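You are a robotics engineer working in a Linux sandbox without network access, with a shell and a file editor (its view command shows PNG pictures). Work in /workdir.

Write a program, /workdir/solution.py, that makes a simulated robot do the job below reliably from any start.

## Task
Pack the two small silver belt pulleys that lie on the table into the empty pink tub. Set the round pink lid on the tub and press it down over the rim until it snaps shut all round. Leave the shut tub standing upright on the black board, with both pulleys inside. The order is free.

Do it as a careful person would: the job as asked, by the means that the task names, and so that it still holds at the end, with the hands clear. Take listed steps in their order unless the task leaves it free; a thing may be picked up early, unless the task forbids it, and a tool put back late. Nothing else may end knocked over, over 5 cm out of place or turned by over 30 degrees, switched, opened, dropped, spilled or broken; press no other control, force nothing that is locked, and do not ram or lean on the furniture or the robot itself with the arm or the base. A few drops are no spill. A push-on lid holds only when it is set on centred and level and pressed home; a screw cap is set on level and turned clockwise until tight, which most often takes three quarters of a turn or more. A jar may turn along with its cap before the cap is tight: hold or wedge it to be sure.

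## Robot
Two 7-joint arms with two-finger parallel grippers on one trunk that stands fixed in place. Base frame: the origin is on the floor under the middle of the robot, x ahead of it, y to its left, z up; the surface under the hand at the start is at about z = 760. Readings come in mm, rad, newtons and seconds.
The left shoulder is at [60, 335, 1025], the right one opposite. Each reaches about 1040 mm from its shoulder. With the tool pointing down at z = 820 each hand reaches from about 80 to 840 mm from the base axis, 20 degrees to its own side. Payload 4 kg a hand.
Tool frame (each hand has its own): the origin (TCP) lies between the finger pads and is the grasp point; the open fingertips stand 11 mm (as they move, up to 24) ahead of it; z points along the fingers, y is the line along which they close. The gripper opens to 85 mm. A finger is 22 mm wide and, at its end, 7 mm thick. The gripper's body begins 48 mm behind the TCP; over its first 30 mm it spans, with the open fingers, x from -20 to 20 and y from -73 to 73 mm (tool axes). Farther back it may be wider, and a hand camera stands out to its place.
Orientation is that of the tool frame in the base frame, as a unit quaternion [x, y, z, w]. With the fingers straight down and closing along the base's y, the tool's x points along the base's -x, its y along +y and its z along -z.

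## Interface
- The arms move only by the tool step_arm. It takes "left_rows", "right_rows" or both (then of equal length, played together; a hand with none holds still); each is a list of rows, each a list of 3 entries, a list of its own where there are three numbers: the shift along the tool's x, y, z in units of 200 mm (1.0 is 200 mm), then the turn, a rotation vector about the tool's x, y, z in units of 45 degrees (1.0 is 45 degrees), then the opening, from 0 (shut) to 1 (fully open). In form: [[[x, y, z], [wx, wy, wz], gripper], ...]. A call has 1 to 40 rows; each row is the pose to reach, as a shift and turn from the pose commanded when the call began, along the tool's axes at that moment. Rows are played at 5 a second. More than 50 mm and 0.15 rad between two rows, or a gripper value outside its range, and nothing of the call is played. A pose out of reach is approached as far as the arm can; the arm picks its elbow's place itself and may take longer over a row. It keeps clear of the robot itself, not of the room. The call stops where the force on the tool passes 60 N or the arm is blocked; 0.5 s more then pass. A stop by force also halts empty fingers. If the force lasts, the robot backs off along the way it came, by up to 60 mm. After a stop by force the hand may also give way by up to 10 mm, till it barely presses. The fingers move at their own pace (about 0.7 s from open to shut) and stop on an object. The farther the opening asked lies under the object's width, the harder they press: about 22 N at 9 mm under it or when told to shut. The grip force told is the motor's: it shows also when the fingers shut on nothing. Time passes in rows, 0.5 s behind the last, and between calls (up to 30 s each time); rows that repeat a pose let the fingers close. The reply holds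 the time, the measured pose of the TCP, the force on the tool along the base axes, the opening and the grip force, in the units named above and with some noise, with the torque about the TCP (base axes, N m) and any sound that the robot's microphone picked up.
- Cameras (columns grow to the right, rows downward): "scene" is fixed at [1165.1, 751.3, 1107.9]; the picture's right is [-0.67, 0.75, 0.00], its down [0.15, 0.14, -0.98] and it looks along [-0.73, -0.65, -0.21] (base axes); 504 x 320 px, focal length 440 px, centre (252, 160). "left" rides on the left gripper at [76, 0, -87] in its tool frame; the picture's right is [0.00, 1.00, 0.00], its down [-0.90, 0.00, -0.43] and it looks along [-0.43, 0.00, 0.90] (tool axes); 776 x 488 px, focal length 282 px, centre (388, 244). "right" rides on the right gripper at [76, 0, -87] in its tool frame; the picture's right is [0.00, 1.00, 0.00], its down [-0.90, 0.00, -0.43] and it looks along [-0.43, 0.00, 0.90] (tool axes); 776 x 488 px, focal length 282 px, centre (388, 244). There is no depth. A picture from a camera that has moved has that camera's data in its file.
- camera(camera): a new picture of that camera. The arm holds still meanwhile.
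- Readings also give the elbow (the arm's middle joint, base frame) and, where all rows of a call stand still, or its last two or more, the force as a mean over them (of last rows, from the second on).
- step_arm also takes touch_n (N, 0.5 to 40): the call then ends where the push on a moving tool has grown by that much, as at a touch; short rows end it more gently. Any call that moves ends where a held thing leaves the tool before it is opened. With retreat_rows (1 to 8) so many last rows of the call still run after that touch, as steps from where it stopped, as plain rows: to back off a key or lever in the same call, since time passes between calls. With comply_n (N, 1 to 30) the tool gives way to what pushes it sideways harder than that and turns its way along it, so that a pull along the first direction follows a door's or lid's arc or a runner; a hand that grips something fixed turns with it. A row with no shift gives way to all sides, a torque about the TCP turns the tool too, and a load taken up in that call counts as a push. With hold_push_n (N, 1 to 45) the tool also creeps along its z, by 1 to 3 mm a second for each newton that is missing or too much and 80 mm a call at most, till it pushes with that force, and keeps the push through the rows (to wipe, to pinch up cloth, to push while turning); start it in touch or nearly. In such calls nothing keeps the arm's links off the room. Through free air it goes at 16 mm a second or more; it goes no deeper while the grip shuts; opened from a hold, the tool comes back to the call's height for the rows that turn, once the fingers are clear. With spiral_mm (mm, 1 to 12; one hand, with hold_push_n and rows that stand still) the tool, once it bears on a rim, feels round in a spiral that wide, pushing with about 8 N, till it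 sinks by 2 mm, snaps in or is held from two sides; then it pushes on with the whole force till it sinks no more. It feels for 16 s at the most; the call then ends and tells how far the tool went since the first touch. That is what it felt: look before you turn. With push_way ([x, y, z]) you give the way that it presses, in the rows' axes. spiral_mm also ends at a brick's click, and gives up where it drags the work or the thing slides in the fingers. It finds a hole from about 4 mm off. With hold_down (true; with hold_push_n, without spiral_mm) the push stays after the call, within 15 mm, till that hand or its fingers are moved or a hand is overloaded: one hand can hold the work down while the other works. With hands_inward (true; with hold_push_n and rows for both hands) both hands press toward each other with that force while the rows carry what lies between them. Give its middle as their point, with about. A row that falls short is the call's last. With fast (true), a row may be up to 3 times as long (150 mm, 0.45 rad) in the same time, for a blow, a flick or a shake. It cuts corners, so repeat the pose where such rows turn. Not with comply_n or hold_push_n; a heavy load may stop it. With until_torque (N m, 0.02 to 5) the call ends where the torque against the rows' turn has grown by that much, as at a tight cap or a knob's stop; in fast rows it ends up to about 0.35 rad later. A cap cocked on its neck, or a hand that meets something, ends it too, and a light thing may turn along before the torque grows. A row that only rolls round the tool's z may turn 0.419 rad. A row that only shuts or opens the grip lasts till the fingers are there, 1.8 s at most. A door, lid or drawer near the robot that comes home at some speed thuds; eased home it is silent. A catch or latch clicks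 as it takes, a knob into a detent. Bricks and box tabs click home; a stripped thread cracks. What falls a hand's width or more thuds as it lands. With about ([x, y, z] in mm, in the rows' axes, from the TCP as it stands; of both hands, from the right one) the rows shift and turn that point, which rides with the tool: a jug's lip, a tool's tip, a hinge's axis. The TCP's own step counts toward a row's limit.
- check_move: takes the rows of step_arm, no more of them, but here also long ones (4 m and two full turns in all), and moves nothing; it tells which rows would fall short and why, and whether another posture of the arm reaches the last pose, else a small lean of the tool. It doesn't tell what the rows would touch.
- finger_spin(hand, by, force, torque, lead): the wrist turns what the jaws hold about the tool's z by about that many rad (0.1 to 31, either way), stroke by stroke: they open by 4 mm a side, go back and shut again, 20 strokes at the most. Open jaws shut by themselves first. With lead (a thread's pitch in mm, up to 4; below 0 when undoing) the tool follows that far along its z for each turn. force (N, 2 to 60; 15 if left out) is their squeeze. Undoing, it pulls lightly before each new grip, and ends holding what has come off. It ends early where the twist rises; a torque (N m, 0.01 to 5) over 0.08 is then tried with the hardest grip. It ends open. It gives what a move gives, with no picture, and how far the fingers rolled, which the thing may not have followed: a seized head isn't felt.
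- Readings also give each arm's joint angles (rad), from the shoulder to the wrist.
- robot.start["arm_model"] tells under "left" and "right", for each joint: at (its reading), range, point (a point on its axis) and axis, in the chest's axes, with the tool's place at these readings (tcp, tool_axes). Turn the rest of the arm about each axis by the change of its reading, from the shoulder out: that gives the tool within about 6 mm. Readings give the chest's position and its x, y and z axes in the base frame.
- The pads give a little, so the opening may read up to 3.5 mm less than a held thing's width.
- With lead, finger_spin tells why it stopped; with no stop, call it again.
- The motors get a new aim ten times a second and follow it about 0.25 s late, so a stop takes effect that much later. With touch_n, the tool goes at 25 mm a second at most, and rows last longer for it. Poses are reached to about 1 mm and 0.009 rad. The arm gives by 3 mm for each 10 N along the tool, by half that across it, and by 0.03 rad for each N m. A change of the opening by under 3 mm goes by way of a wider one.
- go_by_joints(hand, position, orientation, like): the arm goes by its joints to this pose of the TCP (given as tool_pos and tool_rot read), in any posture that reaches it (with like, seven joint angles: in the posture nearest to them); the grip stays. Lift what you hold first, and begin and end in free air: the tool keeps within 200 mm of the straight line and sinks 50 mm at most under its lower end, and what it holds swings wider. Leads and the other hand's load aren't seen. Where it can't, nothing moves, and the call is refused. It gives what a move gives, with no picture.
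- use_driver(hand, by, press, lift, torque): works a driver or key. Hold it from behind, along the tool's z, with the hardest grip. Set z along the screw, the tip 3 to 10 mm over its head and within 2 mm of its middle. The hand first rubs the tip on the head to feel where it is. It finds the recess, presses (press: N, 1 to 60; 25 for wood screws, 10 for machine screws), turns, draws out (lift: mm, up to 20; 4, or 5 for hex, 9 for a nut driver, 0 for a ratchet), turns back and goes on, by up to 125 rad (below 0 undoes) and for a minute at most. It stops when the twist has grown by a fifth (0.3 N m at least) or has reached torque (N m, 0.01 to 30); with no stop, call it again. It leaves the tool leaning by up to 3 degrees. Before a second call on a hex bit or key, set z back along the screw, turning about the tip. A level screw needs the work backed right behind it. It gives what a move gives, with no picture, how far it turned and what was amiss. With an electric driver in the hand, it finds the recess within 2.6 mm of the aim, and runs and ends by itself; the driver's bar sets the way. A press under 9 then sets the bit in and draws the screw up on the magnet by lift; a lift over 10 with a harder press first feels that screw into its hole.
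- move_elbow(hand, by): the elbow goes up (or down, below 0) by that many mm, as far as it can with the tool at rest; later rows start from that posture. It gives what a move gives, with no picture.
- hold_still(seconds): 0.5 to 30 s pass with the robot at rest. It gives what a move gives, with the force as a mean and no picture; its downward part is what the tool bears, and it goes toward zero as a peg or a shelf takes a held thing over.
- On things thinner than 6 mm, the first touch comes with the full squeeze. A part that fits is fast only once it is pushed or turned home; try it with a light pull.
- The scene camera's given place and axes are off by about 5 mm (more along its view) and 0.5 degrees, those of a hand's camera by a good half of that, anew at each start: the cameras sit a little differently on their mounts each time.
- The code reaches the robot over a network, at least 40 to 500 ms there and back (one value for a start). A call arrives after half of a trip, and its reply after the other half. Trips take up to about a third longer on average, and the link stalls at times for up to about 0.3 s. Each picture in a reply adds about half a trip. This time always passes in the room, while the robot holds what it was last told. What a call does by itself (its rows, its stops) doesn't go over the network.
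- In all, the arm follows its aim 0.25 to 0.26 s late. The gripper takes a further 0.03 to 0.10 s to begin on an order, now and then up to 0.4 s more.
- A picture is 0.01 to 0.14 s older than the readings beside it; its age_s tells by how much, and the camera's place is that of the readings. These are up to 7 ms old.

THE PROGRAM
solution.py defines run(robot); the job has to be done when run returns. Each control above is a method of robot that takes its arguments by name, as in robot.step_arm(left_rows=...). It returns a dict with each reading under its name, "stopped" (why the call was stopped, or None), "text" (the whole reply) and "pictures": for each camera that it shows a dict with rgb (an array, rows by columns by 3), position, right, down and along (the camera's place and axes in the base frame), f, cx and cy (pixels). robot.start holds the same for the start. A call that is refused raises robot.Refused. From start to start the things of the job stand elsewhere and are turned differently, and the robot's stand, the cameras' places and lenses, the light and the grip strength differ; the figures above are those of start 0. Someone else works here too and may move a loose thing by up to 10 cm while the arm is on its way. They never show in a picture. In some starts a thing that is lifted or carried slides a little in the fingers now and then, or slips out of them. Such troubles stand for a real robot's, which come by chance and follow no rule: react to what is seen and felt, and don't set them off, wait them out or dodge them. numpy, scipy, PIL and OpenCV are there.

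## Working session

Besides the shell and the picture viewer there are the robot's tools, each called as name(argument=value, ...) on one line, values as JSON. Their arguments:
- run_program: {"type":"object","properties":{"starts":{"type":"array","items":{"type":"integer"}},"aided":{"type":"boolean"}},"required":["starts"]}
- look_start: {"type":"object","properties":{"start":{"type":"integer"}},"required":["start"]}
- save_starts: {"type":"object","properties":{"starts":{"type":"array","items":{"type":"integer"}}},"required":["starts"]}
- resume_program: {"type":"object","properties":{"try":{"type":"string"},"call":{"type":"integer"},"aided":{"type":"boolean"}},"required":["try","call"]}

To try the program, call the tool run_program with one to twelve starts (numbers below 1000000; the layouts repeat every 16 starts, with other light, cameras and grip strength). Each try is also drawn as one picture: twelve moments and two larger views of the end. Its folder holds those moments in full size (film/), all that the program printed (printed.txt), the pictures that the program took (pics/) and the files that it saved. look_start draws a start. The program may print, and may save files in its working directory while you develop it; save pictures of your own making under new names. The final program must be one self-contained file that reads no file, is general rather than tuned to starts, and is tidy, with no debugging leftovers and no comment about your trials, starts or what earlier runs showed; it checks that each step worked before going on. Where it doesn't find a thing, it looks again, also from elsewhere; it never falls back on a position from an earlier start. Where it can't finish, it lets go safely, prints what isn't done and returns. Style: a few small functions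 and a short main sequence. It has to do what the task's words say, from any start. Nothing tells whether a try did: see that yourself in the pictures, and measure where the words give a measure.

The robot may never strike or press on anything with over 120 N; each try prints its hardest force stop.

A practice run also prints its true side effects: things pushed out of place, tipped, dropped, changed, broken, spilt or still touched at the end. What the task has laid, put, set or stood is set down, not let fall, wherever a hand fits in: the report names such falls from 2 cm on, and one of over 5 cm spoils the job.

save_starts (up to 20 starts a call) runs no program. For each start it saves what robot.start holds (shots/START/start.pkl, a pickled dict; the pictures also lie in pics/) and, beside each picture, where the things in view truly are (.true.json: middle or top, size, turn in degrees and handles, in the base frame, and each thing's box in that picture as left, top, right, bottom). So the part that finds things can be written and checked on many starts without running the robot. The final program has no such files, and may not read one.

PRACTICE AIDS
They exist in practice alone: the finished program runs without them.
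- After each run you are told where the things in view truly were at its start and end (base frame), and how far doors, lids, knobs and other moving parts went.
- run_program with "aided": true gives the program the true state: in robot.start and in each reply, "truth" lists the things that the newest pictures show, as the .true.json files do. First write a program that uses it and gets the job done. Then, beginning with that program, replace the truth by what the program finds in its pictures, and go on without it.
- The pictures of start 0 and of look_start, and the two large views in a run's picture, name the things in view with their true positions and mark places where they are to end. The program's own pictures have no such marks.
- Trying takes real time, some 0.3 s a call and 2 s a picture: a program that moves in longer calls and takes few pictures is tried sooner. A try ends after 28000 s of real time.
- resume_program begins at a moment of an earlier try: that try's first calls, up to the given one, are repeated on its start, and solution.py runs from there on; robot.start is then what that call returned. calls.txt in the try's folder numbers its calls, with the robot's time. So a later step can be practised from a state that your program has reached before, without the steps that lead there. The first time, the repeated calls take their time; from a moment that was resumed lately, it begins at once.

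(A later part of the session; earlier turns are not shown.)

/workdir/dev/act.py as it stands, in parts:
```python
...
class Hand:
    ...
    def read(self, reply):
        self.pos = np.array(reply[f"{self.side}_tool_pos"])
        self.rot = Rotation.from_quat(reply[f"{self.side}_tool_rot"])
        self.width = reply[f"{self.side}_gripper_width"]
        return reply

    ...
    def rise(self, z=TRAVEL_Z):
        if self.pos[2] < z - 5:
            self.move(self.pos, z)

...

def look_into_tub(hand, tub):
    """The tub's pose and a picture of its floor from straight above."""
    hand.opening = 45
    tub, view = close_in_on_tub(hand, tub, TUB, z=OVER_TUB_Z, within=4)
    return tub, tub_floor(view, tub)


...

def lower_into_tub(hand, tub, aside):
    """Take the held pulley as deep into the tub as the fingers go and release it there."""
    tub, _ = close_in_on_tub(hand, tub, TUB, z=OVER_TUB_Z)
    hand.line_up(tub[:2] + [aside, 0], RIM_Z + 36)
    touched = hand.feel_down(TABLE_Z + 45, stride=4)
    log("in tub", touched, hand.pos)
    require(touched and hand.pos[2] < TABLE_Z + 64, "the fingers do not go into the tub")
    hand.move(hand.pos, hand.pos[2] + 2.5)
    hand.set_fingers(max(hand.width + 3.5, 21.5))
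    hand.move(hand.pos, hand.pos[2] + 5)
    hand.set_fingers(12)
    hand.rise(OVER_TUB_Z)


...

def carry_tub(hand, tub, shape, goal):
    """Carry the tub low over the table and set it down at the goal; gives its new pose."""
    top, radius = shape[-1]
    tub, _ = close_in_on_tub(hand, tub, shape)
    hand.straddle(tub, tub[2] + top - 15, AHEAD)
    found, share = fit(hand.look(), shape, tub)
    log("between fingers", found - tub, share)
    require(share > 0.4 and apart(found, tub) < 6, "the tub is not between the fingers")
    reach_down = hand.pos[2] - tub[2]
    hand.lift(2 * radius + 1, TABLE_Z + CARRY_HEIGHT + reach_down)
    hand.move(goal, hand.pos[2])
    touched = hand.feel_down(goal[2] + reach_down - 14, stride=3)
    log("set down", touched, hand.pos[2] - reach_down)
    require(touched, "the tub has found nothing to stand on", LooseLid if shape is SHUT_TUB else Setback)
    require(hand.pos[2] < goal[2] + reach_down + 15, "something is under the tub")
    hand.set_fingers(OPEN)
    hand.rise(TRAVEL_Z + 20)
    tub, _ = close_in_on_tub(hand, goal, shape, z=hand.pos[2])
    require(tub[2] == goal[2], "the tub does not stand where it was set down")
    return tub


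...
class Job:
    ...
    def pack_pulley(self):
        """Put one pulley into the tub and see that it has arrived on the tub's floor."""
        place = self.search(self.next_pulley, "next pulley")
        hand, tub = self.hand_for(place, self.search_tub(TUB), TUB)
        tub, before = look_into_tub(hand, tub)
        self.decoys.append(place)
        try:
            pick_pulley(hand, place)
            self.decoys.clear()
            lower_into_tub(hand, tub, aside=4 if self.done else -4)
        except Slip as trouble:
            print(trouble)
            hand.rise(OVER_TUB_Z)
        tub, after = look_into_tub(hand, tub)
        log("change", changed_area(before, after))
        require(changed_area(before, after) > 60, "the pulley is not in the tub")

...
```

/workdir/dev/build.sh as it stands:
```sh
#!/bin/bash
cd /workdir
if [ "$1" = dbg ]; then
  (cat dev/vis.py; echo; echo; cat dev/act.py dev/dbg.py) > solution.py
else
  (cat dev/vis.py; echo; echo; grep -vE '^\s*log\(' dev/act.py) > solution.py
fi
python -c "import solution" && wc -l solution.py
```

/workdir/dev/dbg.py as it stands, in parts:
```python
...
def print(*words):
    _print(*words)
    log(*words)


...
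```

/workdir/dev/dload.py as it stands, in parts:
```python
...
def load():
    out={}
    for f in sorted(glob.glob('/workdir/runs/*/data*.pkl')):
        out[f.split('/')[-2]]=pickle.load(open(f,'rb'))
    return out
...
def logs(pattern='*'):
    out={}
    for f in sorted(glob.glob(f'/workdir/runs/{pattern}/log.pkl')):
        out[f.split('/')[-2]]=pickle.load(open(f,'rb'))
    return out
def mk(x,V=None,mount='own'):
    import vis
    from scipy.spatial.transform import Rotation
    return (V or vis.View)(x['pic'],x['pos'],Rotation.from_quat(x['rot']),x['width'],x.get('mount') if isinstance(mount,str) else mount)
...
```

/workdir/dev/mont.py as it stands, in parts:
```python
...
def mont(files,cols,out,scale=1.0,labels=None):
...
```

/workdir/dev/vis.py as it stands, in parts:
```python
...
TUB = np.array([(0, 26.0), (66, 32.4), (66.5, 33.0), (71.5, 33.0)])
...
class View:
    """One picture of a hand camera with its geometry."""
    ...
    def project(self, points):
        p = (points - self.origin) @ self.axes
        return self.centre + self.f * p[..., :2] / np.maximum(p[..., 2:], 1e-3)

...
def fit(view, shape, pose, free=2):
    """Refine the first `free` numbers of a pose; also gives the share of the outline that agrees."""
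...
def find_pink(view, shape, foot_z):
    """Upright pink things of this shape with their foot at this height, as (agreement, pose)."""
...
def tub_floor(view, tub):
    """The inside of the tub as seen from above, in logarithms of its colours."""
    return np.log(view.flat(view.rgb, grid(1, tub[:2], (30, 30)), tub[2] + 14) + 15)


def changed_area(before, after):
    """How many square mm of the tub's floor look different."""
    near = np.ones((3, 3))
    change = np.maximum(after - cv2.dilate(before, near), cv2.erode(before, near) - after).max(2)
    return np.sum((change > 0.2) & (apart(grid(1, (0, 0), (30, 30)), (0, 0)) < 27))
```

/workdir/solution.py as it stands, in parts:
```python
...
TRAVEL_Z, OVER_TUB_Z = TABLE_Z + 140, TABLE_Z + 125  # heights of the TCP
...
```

run_program(starts=[2000,2017,2034,2051,2068,2085,2102,2119,2136,2153,2170,2188])

```text
start 2000: the program ran to its end; ended at 267 s after 139 calls; force stops 0; side effects: none; picture: runs/035_start2000/film.png
truly, at the start (base frame, mm): belt pulley middle [361.0, 9.0, 768.0], turned 162.0 degrees; pink tub middle [486.0, -5.0, 796.0], turned -159.0 degrees; belt pulley middle [366.0, 298.0, 768.0], turned -169.0 degrees; black board middle [784.0, 224.0, 768.0], turned -92.0 degrees; pink tub lid middle [480.0, -190.0, 765.0], turned -90.0 degrees; yellow sticky flag middle [685.0, 248.0, 777.0], turned 85.0 degrees; eraser middle [650.0, -220.0, 766.0], turned -110.0 degrees; yellow sticky flag middle [749.0, 231.0, 779.0], turned 178.0 degrees; white block middle [785.0, 456.0, 883.0]; marker pen middle [660.0, -350.0, 769.0], turned -78.0 degrees; cardboard box lid middle [811.0, 455.0, 874.0], turned to -0.0 degrees (shut 0.0, open 150.0); yellow sticky flag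 middle [724.0, -18.0, 760.0], turned 138.0 degrees
truly, at the end (base frame, mm): pink tub middle [731.0, 158.0, 813.0], turned -157.0 degrees; black board middle [784.0, 223.0, 768.0], turned -92.0 degrees; white block middle [785.0, 456.0, 883.0]; cardboard box lid middle [811.0, 455.0, 874.0], turned to -0.0 degrees (shut 0.0, open 150.0); yellow sticky flag middle [685.0, 248.0, 777.0], turned 85.0 degrees; eraser middle [650.0, -220.0, 766.0], turned -110.0 degrees
truly, parts that move: cardboard box lid turns from 0 (shut) to 150 (open) degrees: -0 at the start, -0 to -0 on the way, -0 at the end

start 2017: the program ran to its end; ended at 256 s after 148 calls; force stops 0; side effects: none; picture: runs/035_start2017/film.png
truly, at the start (base frame, mm): belt pulley middle [513.0, 331.0, 768.0], turned 113.0 degrees; pink tub middle [562.0, 65.0, 796.0], turned -114.0 degrees; belt pulley middle [535.0, 221.0, 768.0], turned 17.0 degrees; black board middle [784.0, 173.0, 768.0], turned -92.0 degrees; pink tub lid middle [480.0, -240.0, 765.0], turned -90.0 degrees; yellow sticky flag middle [724.0, -68.0, 760.0], turned 138.0 degrees; eraser middle [650.0, -270.0, 766.0], turned -110.0 degrees
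truly, at the end (base frame, mm): pink tub middle [722.0, 106.0, 813.0], turned -113.0 degrees; black board middle [784.0, 173.0, 768.0], turned -92.0 degrees; white block middle [785.0, 406.0, 883.0]; eraser middle [650.0, -270.0, 766.0], turned -110.0 degrees; cardboard box lid middle [811.0, 404.0, 874.0], turned to -0.0 degrees (shut 0.0, open 150.0)
truly, parts that move: cardboard box lid turns from 0 (shut) to 150 (open) degrees: -0 at the start, -0 to -0 on the way, -0 at the end

start 2034: the program ran to its end; ended at 242 s after 128 calls; force stops 0; side effects: none; picture: runs/035_start2034/film.png
truly, at the start (base frame, mm): belt pulley middle [420.0, 357.0, 768.0], turned 93.0 degrees; pink tub middle [465.0, 23.0, 796.0], turned 75.0 degrees; belt pulley middle [547.0, -86.0, 768.0], turned 99.0 degrees; black board middle [734.0, 224.0, 768.0], turned -92.0 degrees; yellow sticky flag middle [635.0, 248.0, 777.0], turned 85.0 degrees; yellow sticky flag middle [699.0, 231.0, 779.0], turned 178.0 degrees; white block middle [735.0, 456.0, 883.0]; pink tub lid middle [430.0, -190.0, 765.0], turned -90.0 degrees; cardboard box lid middle [761.0, 455.0, 874.0], turned to -0.0 degrees (shut 0.0, open 150.0); cardboard box middle [757.0, 455.0, 816.0], turned -93.0 degrees; yellow sticky flag middle [674.0, -18.0, 760.0], turned 138.0 degrees
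truly, at the end (base frame, mm): pink tub middle [715.0, 159.0, 813.0], turned 70.0 degrees; black board middle [734.0, 223.0, 768.0], turned -92.0 degrees; white block middle [735.0, 456.0, 883.0]; sponge middle [620.0, -520.0, 776.0]; marker pen middle [610.0, -350.0, 769.0], turned -78.0 degrees; flux remover bottle middle [630.0, -680.0, 872.0], turned 110.0 degrees; cardboard box lid middle [761.0, 455.0, 874.0], turned to -0.0 degrees (shut 0.0, open 150.0); yellow sticky flag middle [635.0, 248.0, 777.0], turned 85.0 degrees; eraser middle [600.0, -220.0, 766.0], turned -110.0 degrees; cardboard box middle [757.0, 455.0, 816.0], turned -93.0 degrees
truly, parts that move: cardboard box lid turns from 0 (shut) to 150 (open) degrees: -0 at the start, -0 to -0 on the way, -0 at the end

start 2051: the program ran to its end; ended at 222 s after 128 calls; force stops 0; side effects: none; picture: runs/035_start2051/film.png
truly, at the start (base frame, mm): belt pulley middle [344.0, 392.0, 768.0], turned 101.0 degrees; pink tub middle [580.0, -48.0, 796.0], turned -103.0 degrees; belt pulley middle [436.0, 309.0, 768.0], turned -22.0 degrees; black board middle [784.0, 223.0, 768.0], turned -92.0 degrees; pink tub lid middle [480.0, -190.0, 765.0], turned -90.0 degrees; eraser middle [650.0, -220.0, 766.0], turned -110.0 degrees; yellow sticky flag middle [724.0, -18.0, 760.0], turned 138.0 degrees; marker pen middle [660.0, -350.0, 769.0], turned -78.0 degrees
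truly, at the end (base frame, mm): pink tub middle [734.0, 157.0, 813.0], turned -103.0 degrees; black board middle [784.0, 223.0, 768.0], turned -92.0 degrees; sponge middle [670.0, -520.0, 776.0]; marker pen middle [660.0, -350.0, 769.0], turned -78.0 degrees; white block middle [785.0, 456.0, 883.0]; flux remover bottle middle [680.0, -680.0, 872.0], turned 110.0 degrees; cardboard box lid middle [811.0, 454.0, 874.0], turned to -0.0 degrees (shut 0.0, open 150.0); eraser middle [650.0, -220.0, 766.0], turned -110.0 degrees; yellow sticky flag middle [685.0, 248.0, 777.0], turned 85.0 degrees
truly, parts that move: cardboard box lid turns from 0 (shut) to 150 (open) degrees: -0 at the start, -0 to -0 on the way, -0 at the end

start 2068: the program ran to its end; ended at 273 s after 137 calls; force stops 0; side effects: none; picture: runs/035_start2068/film.png
truly, at the start (base frame, mm): belt pulley middle [489.0, 76.0, 768.0], turned -46.0 degrees; pink tub middle [416.0, -25.0, 796.0], turned 104.0 degrees; belt pulley middle [534.0, 290.0, 768.0], turned 175.0 degrees; black board middle [785.0, 225.0, 768.0], turned 178.0 degrees; pink tub lid middle [530.0, -190.0, 765.0], turned -90.0 degrees
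truly, at the end (base frame, mm): pink tub middle [720.0, 225.0, 813.0], turned 113.0 degrees; black board middle [785.0, 225.0, 768.0], turned 178.0 degrees; pink tub lid middle [720.0, 225.0, 848.0], turned -99.0 degrees; marker pen middle [710.0, -350.0, 769.0], turned -78.0 degrees; sponge middle [720.0, -520.0, 776.0]; flux remover bottle trigger middle [740.0, -709.0, 940.0], turned to -0.0 degrees (shut 0.0, open 20.0)
truly, parts that move: flux remover bottle trigger turns from 0 (shut) to 20 (open) degrees: -0 at the start, -0 to -0 on the way, -0 at the end; cardboard box lid turns from 0 (shut) to 150 (open) degrees: -0 at the start, -0 to -0 on the way, -0 at the end

start 2085: the program ran to its end; ended at 295 s after 125 calls; force stops 0; side effects: none; picture: runs/035_start2085/film.png
truly, at the start (base frame, mm): belt pulley middle [410.0, 244.0, 768.0], turned -27.0 degrees; pink tub middle [486.0, -103.0, 796.0], turned -3.0 degrees; belt pulley middle [332.0, 196.0, 768.0], turned -91.0 degrees; black board middle [660.0, 217.0, 768.0], turned 9.0 degrees; pink tub lid middle [430.0, -190.0, 765.0], turned -90.0 degrees; eraser middle [600.0, -220.0, 766.0], turned -110.0 degrees; marker pen middle [610.0, -350.0, 769.0], turned -78.0 degrees; sticky note pad middle [760.0, -139.0, 769.0], turned -70.0 degrees; small screwdriver middle [713.0, -94.0, 767.0], turned -53.0 degrees; yellow sticky flag middle [674.0, -18.0, 760.0], turned 138.0 degrees; sponge middle [620.0, -520.0, 776.0]; yellow jar lid middle [861.0, -194.0, 844.0], turned -90.0 degrees; yellow sticky flag middle [661.0, 181.0, 779.0], turned -81.0 degrees; yellow sticky flag middle [655.0, 115.0, 777.0], turned -174.0 degrees; driver bit middle [779.0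, -99.0, 763.0], turned -88.0 degrees; aa battery middle [800.0, -349.0, 767.0], turned 0.0 degrees
truly, at the end (base frame, mm): pink tub middle [657.0, 277.0, 813.0], turned 0.0 degrees; black board middle [660.0, 217.0, 768.0], turned 9.0 degrees; pink tub lid middle [657.0, 277.0, 848.0], turned -125.0 degrees; sponge middle [620.0, -520.0, 776.0]; marker pen middle [610.0, -350.0, 769.0], turned -78.0 degrees; white block middle [735.0, 456.0, 883.0]; flux remover bottle trigger middle [640.0, -709.0, 940.0], turned to -0.0 degrees (shut 0.0, open 20.0); flux remover bottle middle [630.0, -680.0, 872.0], turned 110.0 degrees; cardboard box lid middle [761.0, 454.0, 874.0], turned to -0.0 degrees (shut 0.0, open 150.0); eraser middle [600.0, -220.0, 766.0], turned -110.0 degrees; cardboard box middle [757.0, 455.0, 816.0], turned -93.0 degrees
truly, parts that move: cardboard box lid turns from 0 (shut) to 150 (open) degrees: -0 at the start, -0 to -0 on the way, -0 at the end; flux remover bottle trigger turns from 0 (shut) to 20 (open) degrees: -0 at the start, -0 to -0 on the way, -0 at the end

start 2102: the program ran to its end; ended at 266 s after 154 calls; force stops 0; side effects: none; picture: runs/035_start2102/film.png
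truly, at the start (base frame, mm): belt pulley middle [546.0, 117.0, 768.0], turned -112.0 degrees; pink tub middle [467.0, 55.0, 796.0], turned 101.0 degrees; belt pulley middle [379.0, -120.0, 768.0], turned 115.0 degrees; black board middle [784.0, 223.0, 768.0], turned -92.0 degrees; pink tub lid middle [480.0, -190.0, 765.0], turned -90.0 degrees; yellow sticky flag middle [685.0, 248.0, 777.0], turned 85.0 degrees; yellow sticky flag middle [749.0, 231.0, 779.0], turned 178.0 degrees
truly, at the end (base frame, mm): pink tub middle [729.0, 156.0, 813.0], turned 102.0 degrees; black board middle [784.0, 223.0, 768.0], turned -92.0 degrees; sponge middle [670.0, -520.0, 776.0]; marker pen middle [660.0, -350.0, 769.0], turned -78.0 degrees; white block middle [785.0, 456.0, 883.0]; cardboard box lid middle [811.0, 454.0, 874.0], turned to -0.0 degrees (shut 0.0, open 150.0); yellow sticky flag middle [685.0, 248.0, 777.0], turned 85.0 degrees; eraser middle [650.0, -220.0, 766.0], turned -110.0 degrees
truly, parts that move: cardboard box lid turns from 0 (shut) to 150 (open) degrees: -0 at the start, -0 to -0 on the way, -0 at the end
pack_pulley: the fingers have not closed on the thing

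start 2119: the program ran to its end; ended at 253 s after 129 calls; force stops 0; side effects: none; picture: runs/035_start2119/film.png
truly, at the start (base frame, mm): belt pulley middle [601.0, 36.0, 768.0], turned -129.0 degrees; pink tub middle [591.0, -31.0, 796.0], turned 75.0 degrees; belt pulley middle [447.0, 297.0, 768.0], turned -61.0 degrees; black board middle [834.0, 223.0, 768.0], turned -92.0 degrees; pink tub lid middle [530.0, -190.0, 765.0], turned -90.0 degrees; eraser middle [700.0, -220.0, 766.0], turned -110.0 degrees
truly, at the end (base frame, mm): pink tub middle [735.0, 157.0, 813.0], turned 70.0 degrees; black board middle [834.0, 223.0, 768.0], turned -92.0 degrees; marker pen middle [710.0, -350.0, 769.0], turned -78.0 degrees
truly, parts that move: flux remover bottle trigger turns from 0 (shut) to 20 (open) degrees: -0 at the start, -0 to -0 on the way, -0 at the end; cardboard box lid turns from 0 (shut) to 150 (open) degrees: -0 at the start, -0 to -0 on the way, -0 at the end

start 2136: the program ran to its end; ended at 292 s after 144 calls; force stops 0; side effects: none; picture: runs/035_start2136/film.png
truly, at the start (base frame, mm): belt pulley middle [434.0, 186.0, 768.0], turned 148.0 degrees; pink tub middle [590.0, 142.0, 796.0], turned 134.0 degrees; belt pulley middle [578.0, 305.0, 768.0], turned 151.0 degrees; black board middle [834.0, 273.0, 768.0], turned -92.0 degrees; pink tub lid middle [530.0, -140.0, 765.0], turned -90.0 degrees; yellow sticky flag middle [735.0, 298.0, 777.0], turned 85.0 degrees; yellow sticky flag middle [799.0, 281.0, 779.0], turned 178.0 degrees
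truly, at the end (base frame, mm): pink tub middle [745.0, 204.0, 813.0], turned 132.0 degrees; black board middle [834.0, 273.0, 768.0], turned -92.0 degrees; flux remover bottle trigger middle [740.0, -659.0, 940.0], turned to -0.0 degrees (shut 0.0, open 20.0); sponge middle [720.0, -470.0, 776.0]; flux remover bottle middle [730.0, -630.0, 872.0], turned 110.0 degrees; marker pen middle [710.0, -300.0, 769.0], turned -78.0 degrees
truly, parts that move: flux remover bottle trigger turns from 0 (shut) to 20 (open) degrees: -0 at the start, -0 to -0 on the way, -0 at the end; cardboard box lid turns from 0 (shut) to 150 (open) degrees: -0 at the start, -0 to -0 on the way, -0 at the end

start 2153: the program ran to its end; ended at 310 s after 166 calls; force stops 0; side effects: none; picture: runs/035_start2153/film.png
truly, at the start (base frame, mm): belt pulley middle [620.0, 66.0, 768.0], turned 146.0 degrees; pink tub middle [467.0, 50.0, 796.0], turned -175.0 degrees; belt pulley middle [620.0, 7.0, 768.0], turned 124.0 degrees; black board middle [834.0, 223.0, 768.0], turned -92.0 degrees; pink tub lid middle [530.0, -190.0, 765.0], turned -90.0 degrees; eraser middle [700.0, -220.0, 766.0], turned -110.0 degrees; marker pen middle [710.0, -350.0, 769.0], turned -78.0 degrees
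truly, at the end (base frame, mm): pink tub middle [742.0, 158.0, 813.0], turned -177.0 degrees; black board middle [834.0, 223.0, 768.0], turned -92.0 degrees; marker pen middle [710.0, -350.0, 769.0], turned -78.0 degrees
truly, parts that move: cardboard box lid turns from 0 (shut) to 150 (open) degrees: -0 at the start, -0 to -0 on the way, -0 at the end
pack_pulley: the fingers have not closed on the thing

start 2170: the program ran to its end; ended at 240 s after 129 calls; force stops 0; side effects: none; picture: runs/035_start2170/film.png
truly, at the start (base frame, mm): belt pulley middle [364.0, 218.0, 768.0], turned 59.0 degrees; pink tub middle [368.0, 44.0, 796.0], turned 73.0 degrees; belt pulley middle [552.0, -4.0, 768.0], turned 174.0 degrees; black board middle [734.0, 273.0, 768.0], turned -92.0 degrees; pink tub lid middle [430.0, -140.0, 765.0], turned -90.0 degrees; eraser middle [600.0, -170.0, 766.0], turned -110.0 degrees; yellow sticky flag middle [635.0, 298.0, 777.0], turned 85.0 degrees; yellow sticky flag middle [699.0, 281.0, 779.0], turned 178.0 degrees; yellow sticky flag middle [674.0, 32.0, 760.0], turned 138.0 degrees; marker pen middle [610.0, -300.0, 769.0], turned -78.0 degrees; small screwdriver middle [713.0, -44.0, 767.0], turned -53.0 degrees; white block middle [735.0, 506.0, 883.0]; sticky note pad middle [760.0, -89.0, 769.0], turned -70.0 degrees; cardboard box lid middle [761.0, 504.0, 874.0], turned to -0.0 degrees (shut 0.0, open 150.0); driver bit middle [779.0, -49.0, 763.0], turned -88.0 degrees
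truly, at the end (base frame, mm): pink tub middle [706.0, 206.0, 813.0], turned 71.0 degrees; black board middle [734.0, 273.0, 768.0], turned -92.0 degrees; flux remover bottle middle [630.0, -630.0, 872.0], turned 110.0 degrees; sponge middle [620.0, -470.0, 776.0]; white block middle [735.0, 506.0, 883.0]; marker pen middle [610.0, -300.0, 769.0], turned -78.0 degrees; yellow sticky flag middle [635.0, 298.0, 777.0], turned 85.0 degrees; cardboard box lid middle [761.0, 504.0, 874.0], turned to -0.0 degrees (shut 0.0, open 150.0); pink tub lid middle [706.0, 206.0, 848.0], turned -91.0 degrees; yellow sticky flag middle [699.0, 281.0, 779.0], turned 178.0 degrees; cardboard box middle [757.0, 505.0, 816.0], turned -93.0 degrees; eraser middle [600.0, -170.0, 766.0], turned -110.0 degrees; circuit board middle [740.0, -440.0, 767.0], turned -84.0 degrees
truly, parts that move: cardboard box lid turns from 0 (shut) to 150 (open) degrees: -0 at the start, -0 to -0 on the way, -0 at the end

start 2188: the program ran to its end; ended at 279 s after 154 calls; force stops 0; side effects: none; picture: runs/035_start2188/film.png
truly, at the start (base frame, mm): belt pulley middle [494.0, 206.0, 768.0], turned -68.0 degrees; pink tub middle [618.0, -206.0, 796.0], turned -178.0 degrees; belt pulley middle [640.0, -84.0, 768.0], turned -136.0 degrees; black board middle [834.0, 224.0, 768.0], turned -92.0 degrees; pink tub lid middle [530.0, -190.0, 765.0], turned -90.0 degrees
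truly, at the end (base frame, mm): pink tub middle [738.0, 160.0, 813.0], turned -177.0 degrees; black board middle [834.0, 223.0, 768.0], turned -92.0 degrees; marker pen middle [710.0, -350.0, 769.0], turned -78.0 degrees; sponge middle [720.0, -520.0, 776.0]
truly, parts that move: flux remover bottle trigger turns from 0 (shut) to 20 (open) degrees: -0 at the start, -0 to -0 on the way, -0 at the end; cardboard box lid turns from 0 (shut) to 150 (open) degrees: -0 at the start, -0 to -0 on the way, -0 at the end
pack_pulley: the fingers have not closed on the thing
```

```bash
cd /workdir; cat > dev/verify.py <<'E'
import sys,glob,json,cv2,numpy as np
sys.path.insert(0,'dev'); from mont import mont
ims=[];names=[]
for d in sorted(sum((glob.glob(f'runs/{p}*') for p in sys.argv[1:]),[])):
    P=[(f,json.load(open(f[:-4]+'.json'))) for f in sorted(glob.glob(d+'/pics/*.png')) if '/000_' not in f]
    z=[j['position'][2] for f,j in P]
    i=[k for k in range(len(P)-1) if abs(z[k]-972)<5 and z[k+1]>1150][-1]
    a=cv2.imread(P[i][0])[30:230,288:488]
    b=cv2.imread(P[-1][0])[20:260,268:508]
    ims.append(np.hstack([a,cv2.resize(b,(200,200))])); names.append(d.split('start')[1])
mont(ims,3,'dev/m1.png',1,names)
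E
python dev/verify.py 034 035; cat runs/035_start2102/pics/$(ls runs/035_start2102/pics | sed -n 9p) | head -c 600
```

```text
{"position": [506.2, 57.9, 1043.1], "right": [0.0004, -1.0, 0.0051], "down": [-0.9035, 0.0019, 0.4286], "along": [-0.4286, -0.0048, -0.9035], "f": 281.8, "cx": 388.0, "cy": 244.0, "age_s": 0.03}
```

View /workdir/dev/m1.png

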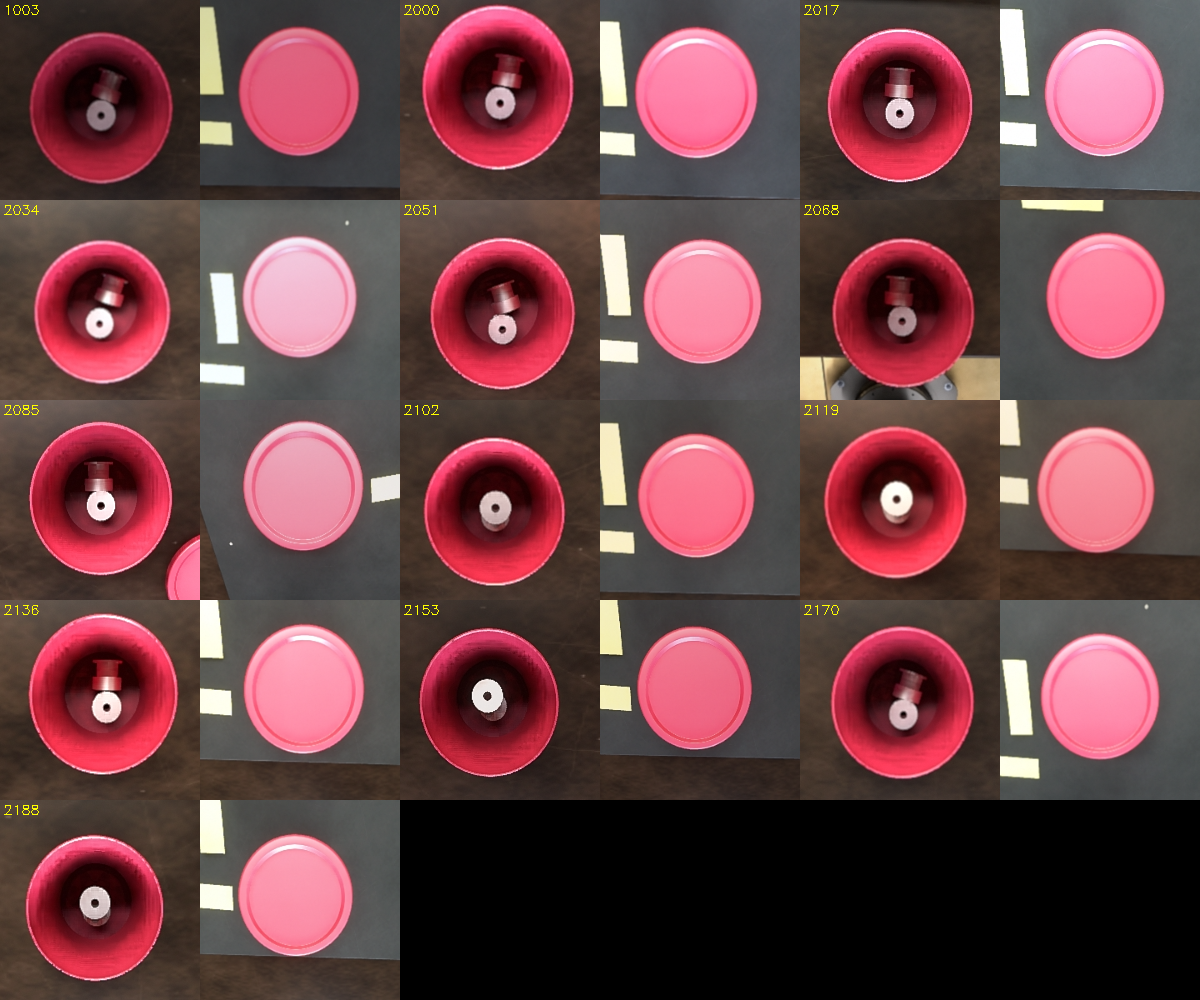

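```bash
cd /workdir; cat > dev/t13.py <<'E'
import sys,glob,json,cv2,numpy as np
sys.path.insert(0,'dev'); from mont import mont
from vis import *
np.set_printoptions(precision=0,suppress=True,linewidth=200)
def load(f):
    j=json.load(open(f[:-4]+'.json')); p={k:np.array(v) if isinstance(v,list) else v for k,v in j.items()}
    p['rgb']=cv2.imread(f)[...,::-1].copy()
    y=p['right']; z=0.9035*p['along']-0.4286*p['down']; x=np.cross(y,z); R=Rotation.from_matrix(np.c_[x,y,z])
    return p,p['position']-R.apply([76,0,-87]),R
ims=[];names=[]
for s in (2102,2119,2153,2188):
    F=[f for f in sorted(glob.glob(f'runs/035_start{s}/pics/*.png')) if '/000_' not in f]
    P=[load(f) for f in F]; z=[p[1][2] for p in P]
    i=[k for k in range(len(P)-1) if abs(z[k]-885)<5 and z[k+1]>1050][-1]
    print(s,[(k,tuple(P[k][1].round())) for k in range(i-6,i+1)].__repr__().replace('np.float64',''))
    b=[k for k in range(i) if abs(z[k]-885)<5 and abs(z[k+1]-900)<5][-1]
    fl=[]
    for k in (b,i):
        v=View(P[k][0],P[k][1],P[k][2],45,None); t=max(find_pink(v,TUB,760),key=lambda a:a[0])[1]
        fl.append(tub_floor(v,t)); c=np.int32(v.project(np.r_[t[:2],775]))
        ims.append(cv2.resize(P[k][0]['rgb'][c[1]-45:c[1]+45,c[0]-45:c[0]+45,::-1],(280,280),interpolation=cv2.INTER_CUBIC)); names.append(f'{s} {k}')
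    print('   change',changed_area(*fl))
mont(ims,4,'dev/m1.png',1,names)
E
python dev/t13.py
```

```text
2102 [(17, ((402.0), (55.0), (884.0))), (18, ((487.0), (115.0), (902.0))), (19, ((473.0), (-132.0), (1101.0))), (20, ((404.0), (55.0), (886.0))), (21, ((499.0), (199.0), (901.0))), (22, ((402.0), (55.0), (883.0))), (23, ((403.0), (54.0), (884.0)))]
   change 271
2119 [(8, ((532.0), (-34.0), (885.0))), (9, ((531.0), (-32.0), (884.0))), (10, ((489.0), (-151.0), (1100.0))), (11, ((528.0), (-30.0), (886.0))), (12, ((385.0), (294.0), (899.0))), (13, ((531.0), (-32.0), (885.0))), (14, ((530.0), (-33.0), (884.0)))]
   change 278
2153 [(14, ((405.0), (50.0), (884.0))), (15, ((475.0), (-133.0), (1102.0))), (16, ((410.0), (54.0), (885.0))), (17, ((405.0), (50.0), (884.0))), (18, ((507.0), (32.0), (900.0))), (19, ((405.0), (51.0), (884.0))), (20, ((402.0), (51.0), (884.0)))]
   change 653
2188 [(20, ((410.0), (3.0), (885.0))), (21, ((434.0), (205.0), (898.0))), (22, ((471.0), (-135.0), (1098.0))), (23, ((410.0), (2.0), (883.0))), (24, ((379.0), (126.0), (901.0))), (25, ((411.0), (3.0), (884.0))), (26, ((410.0), (3.0), (886.0)))]
   change 334
```

View /workdir/dev/m1.png

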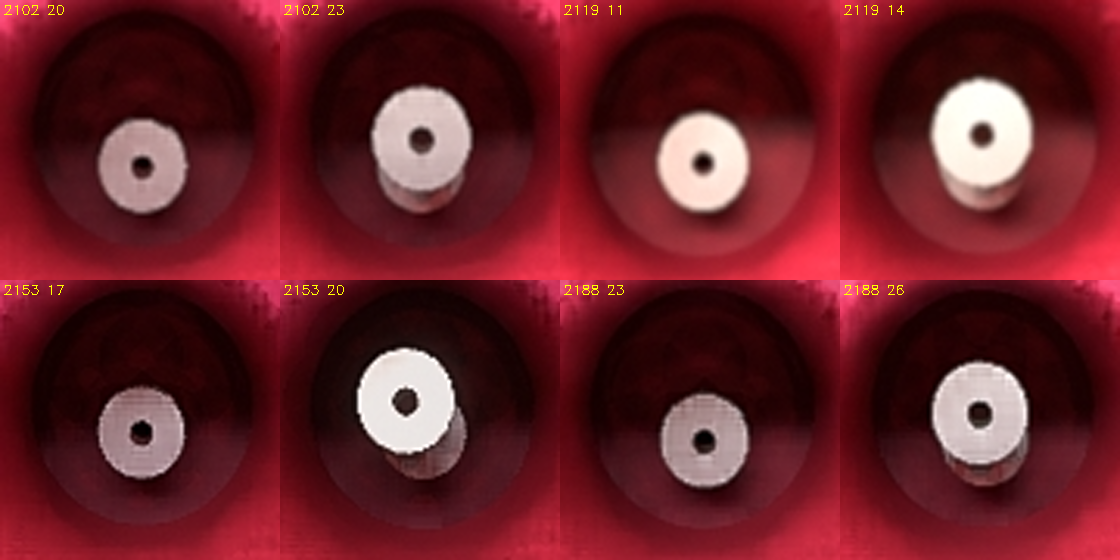

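```bash
cd /workdir; cat > dev/t14.py <<'E'
import sys; sys.path.insert(0,'dev')
from dload import *; from vis import *
from multiprocessing import Pool
np.set_printoptions(precision=0,suppress=True,linewidth=200)
import os
def one(d):
    L=pickle.load(open(d+'/log.pkl','rb')); out=[]; prev=None
    for i,x in enumerate(L):
        if 'lower_into_tub' in x['tag'] or 'carry_tub' in x['tag']: prev=None
        if 'look_into_tub' not in x['tag']: continue
        if i+1<len(L) and 'look_into_tub' in L[i+1]['tag']: continue
        v=mk(x); t,_=fit(v,TUB,np.r_[x['pos'][0]+60,x['pos'][1],760,0,0])
        f=tub_floor(v,t)
        if prev is not None and prev[0]==x['side']: out.append((int(changed_area(prev[1],f)),d[-11:],i))
        prev=(x['side'],f)
    return out
D=sorted(sum((glob.glob(f'runs/{p}*') for p in ('030','031','032','033')),[]))
R=sorted(sum(Pool(4).map(one,D),[]))
print([r[0] for r in R]); print(R[-4:])
E
python dev/t14.py; grep -h "change" runs/0{19,30,31,32,33}*/dbg.txt | awk '{print $3}' | sort -n | head -14 | tr '\n' ' '
```

```text
[0, 0, 0, 0, 0, 0, 0, 0, 0, 0, 0, 0, 0, 0, 0, 0, 0, 0, 0, 0, 0, 0, 0, 0, 0, 0, 0, 0, 0, 0, 0, 1, 1, 1, 1, 1, 1, 1, 2, 5, 8, 10]
[(2, '033_start81', 17), (5, '032_start67', 29), (8, '030_start44', 8), (10, '033_start84', 17)]
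0 0 1 8 190 201 240 263 265 282 300 302 304 306 
```

```bash
cd /workdir; python - <<'E'
p='/workdir/dev/act.py'; s=open(p).read()
a='''            lower_into_tub(hand, tub, aside=4 if self.done else -4)
        except Slip as trouble:
            print(trouble)
            hand.rise(OVER_TUB_Z)
'''
b='''            lower_into_tub(hand, tub, aside=4 if self.done else -4)
            least_change = 20  # one pulley right on top of the other changes the picture little
        except Slip as trouble:
            print(trouble)
            hand.rise(OVER_TUB_Z)
            least_change = 60
'''
assert s.count(a)==1; s=s.replace(a,b)
a='changed_area(before, after) > 60,'; assert s.count(a)==1
s=s.replace(a,'changed_area(before, after) > least_change,')
open(p,'w').write(s)
E
dev/build.sh; grep -n -A20 "def pack_pulley" solution.py; md5sum solution.py
```

```text
731 solution.py
640:    def pack_pulley(self):
641-        """Put one pulley into the tub and see that it has arrived on the tub's floor."""
642-        place = self.search(self.next_pulley, "next pulley")
643-        hand, tub = self.hand_for(place, self.search_tub(TUB), TUB)
644-        tub, before = look_into_tub(hand, tub)
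645-        self.decoys.append(place)
646-        try:
647-            pick_pulley(hand, place)
648-            self.decoys.clear()
649-            lower_into_tub(hand, tub, aside=4 if self.done else -4)
650-            least_change = 20  # one pulley right on top of the other changes the picture little
651-        except Slip as trouble:
652-            print(trouble)
653-            hand.rise(OVER_TUB_Z)
654-            least_change = 60
655-        tub, after = look_into_tub(hand, tub)
656-        require(changed_area(before, after) > least_change, "the pulley is not in the tub")
657-
658-    def set_lid(self):
659-        """Fetch the lid and seat it, picking it up again if it slips out."""
660-        lid = self.search(find_lid, "lid")
ba9cf4a7102cb7c507c39b84c73e40d6  solution.py
```

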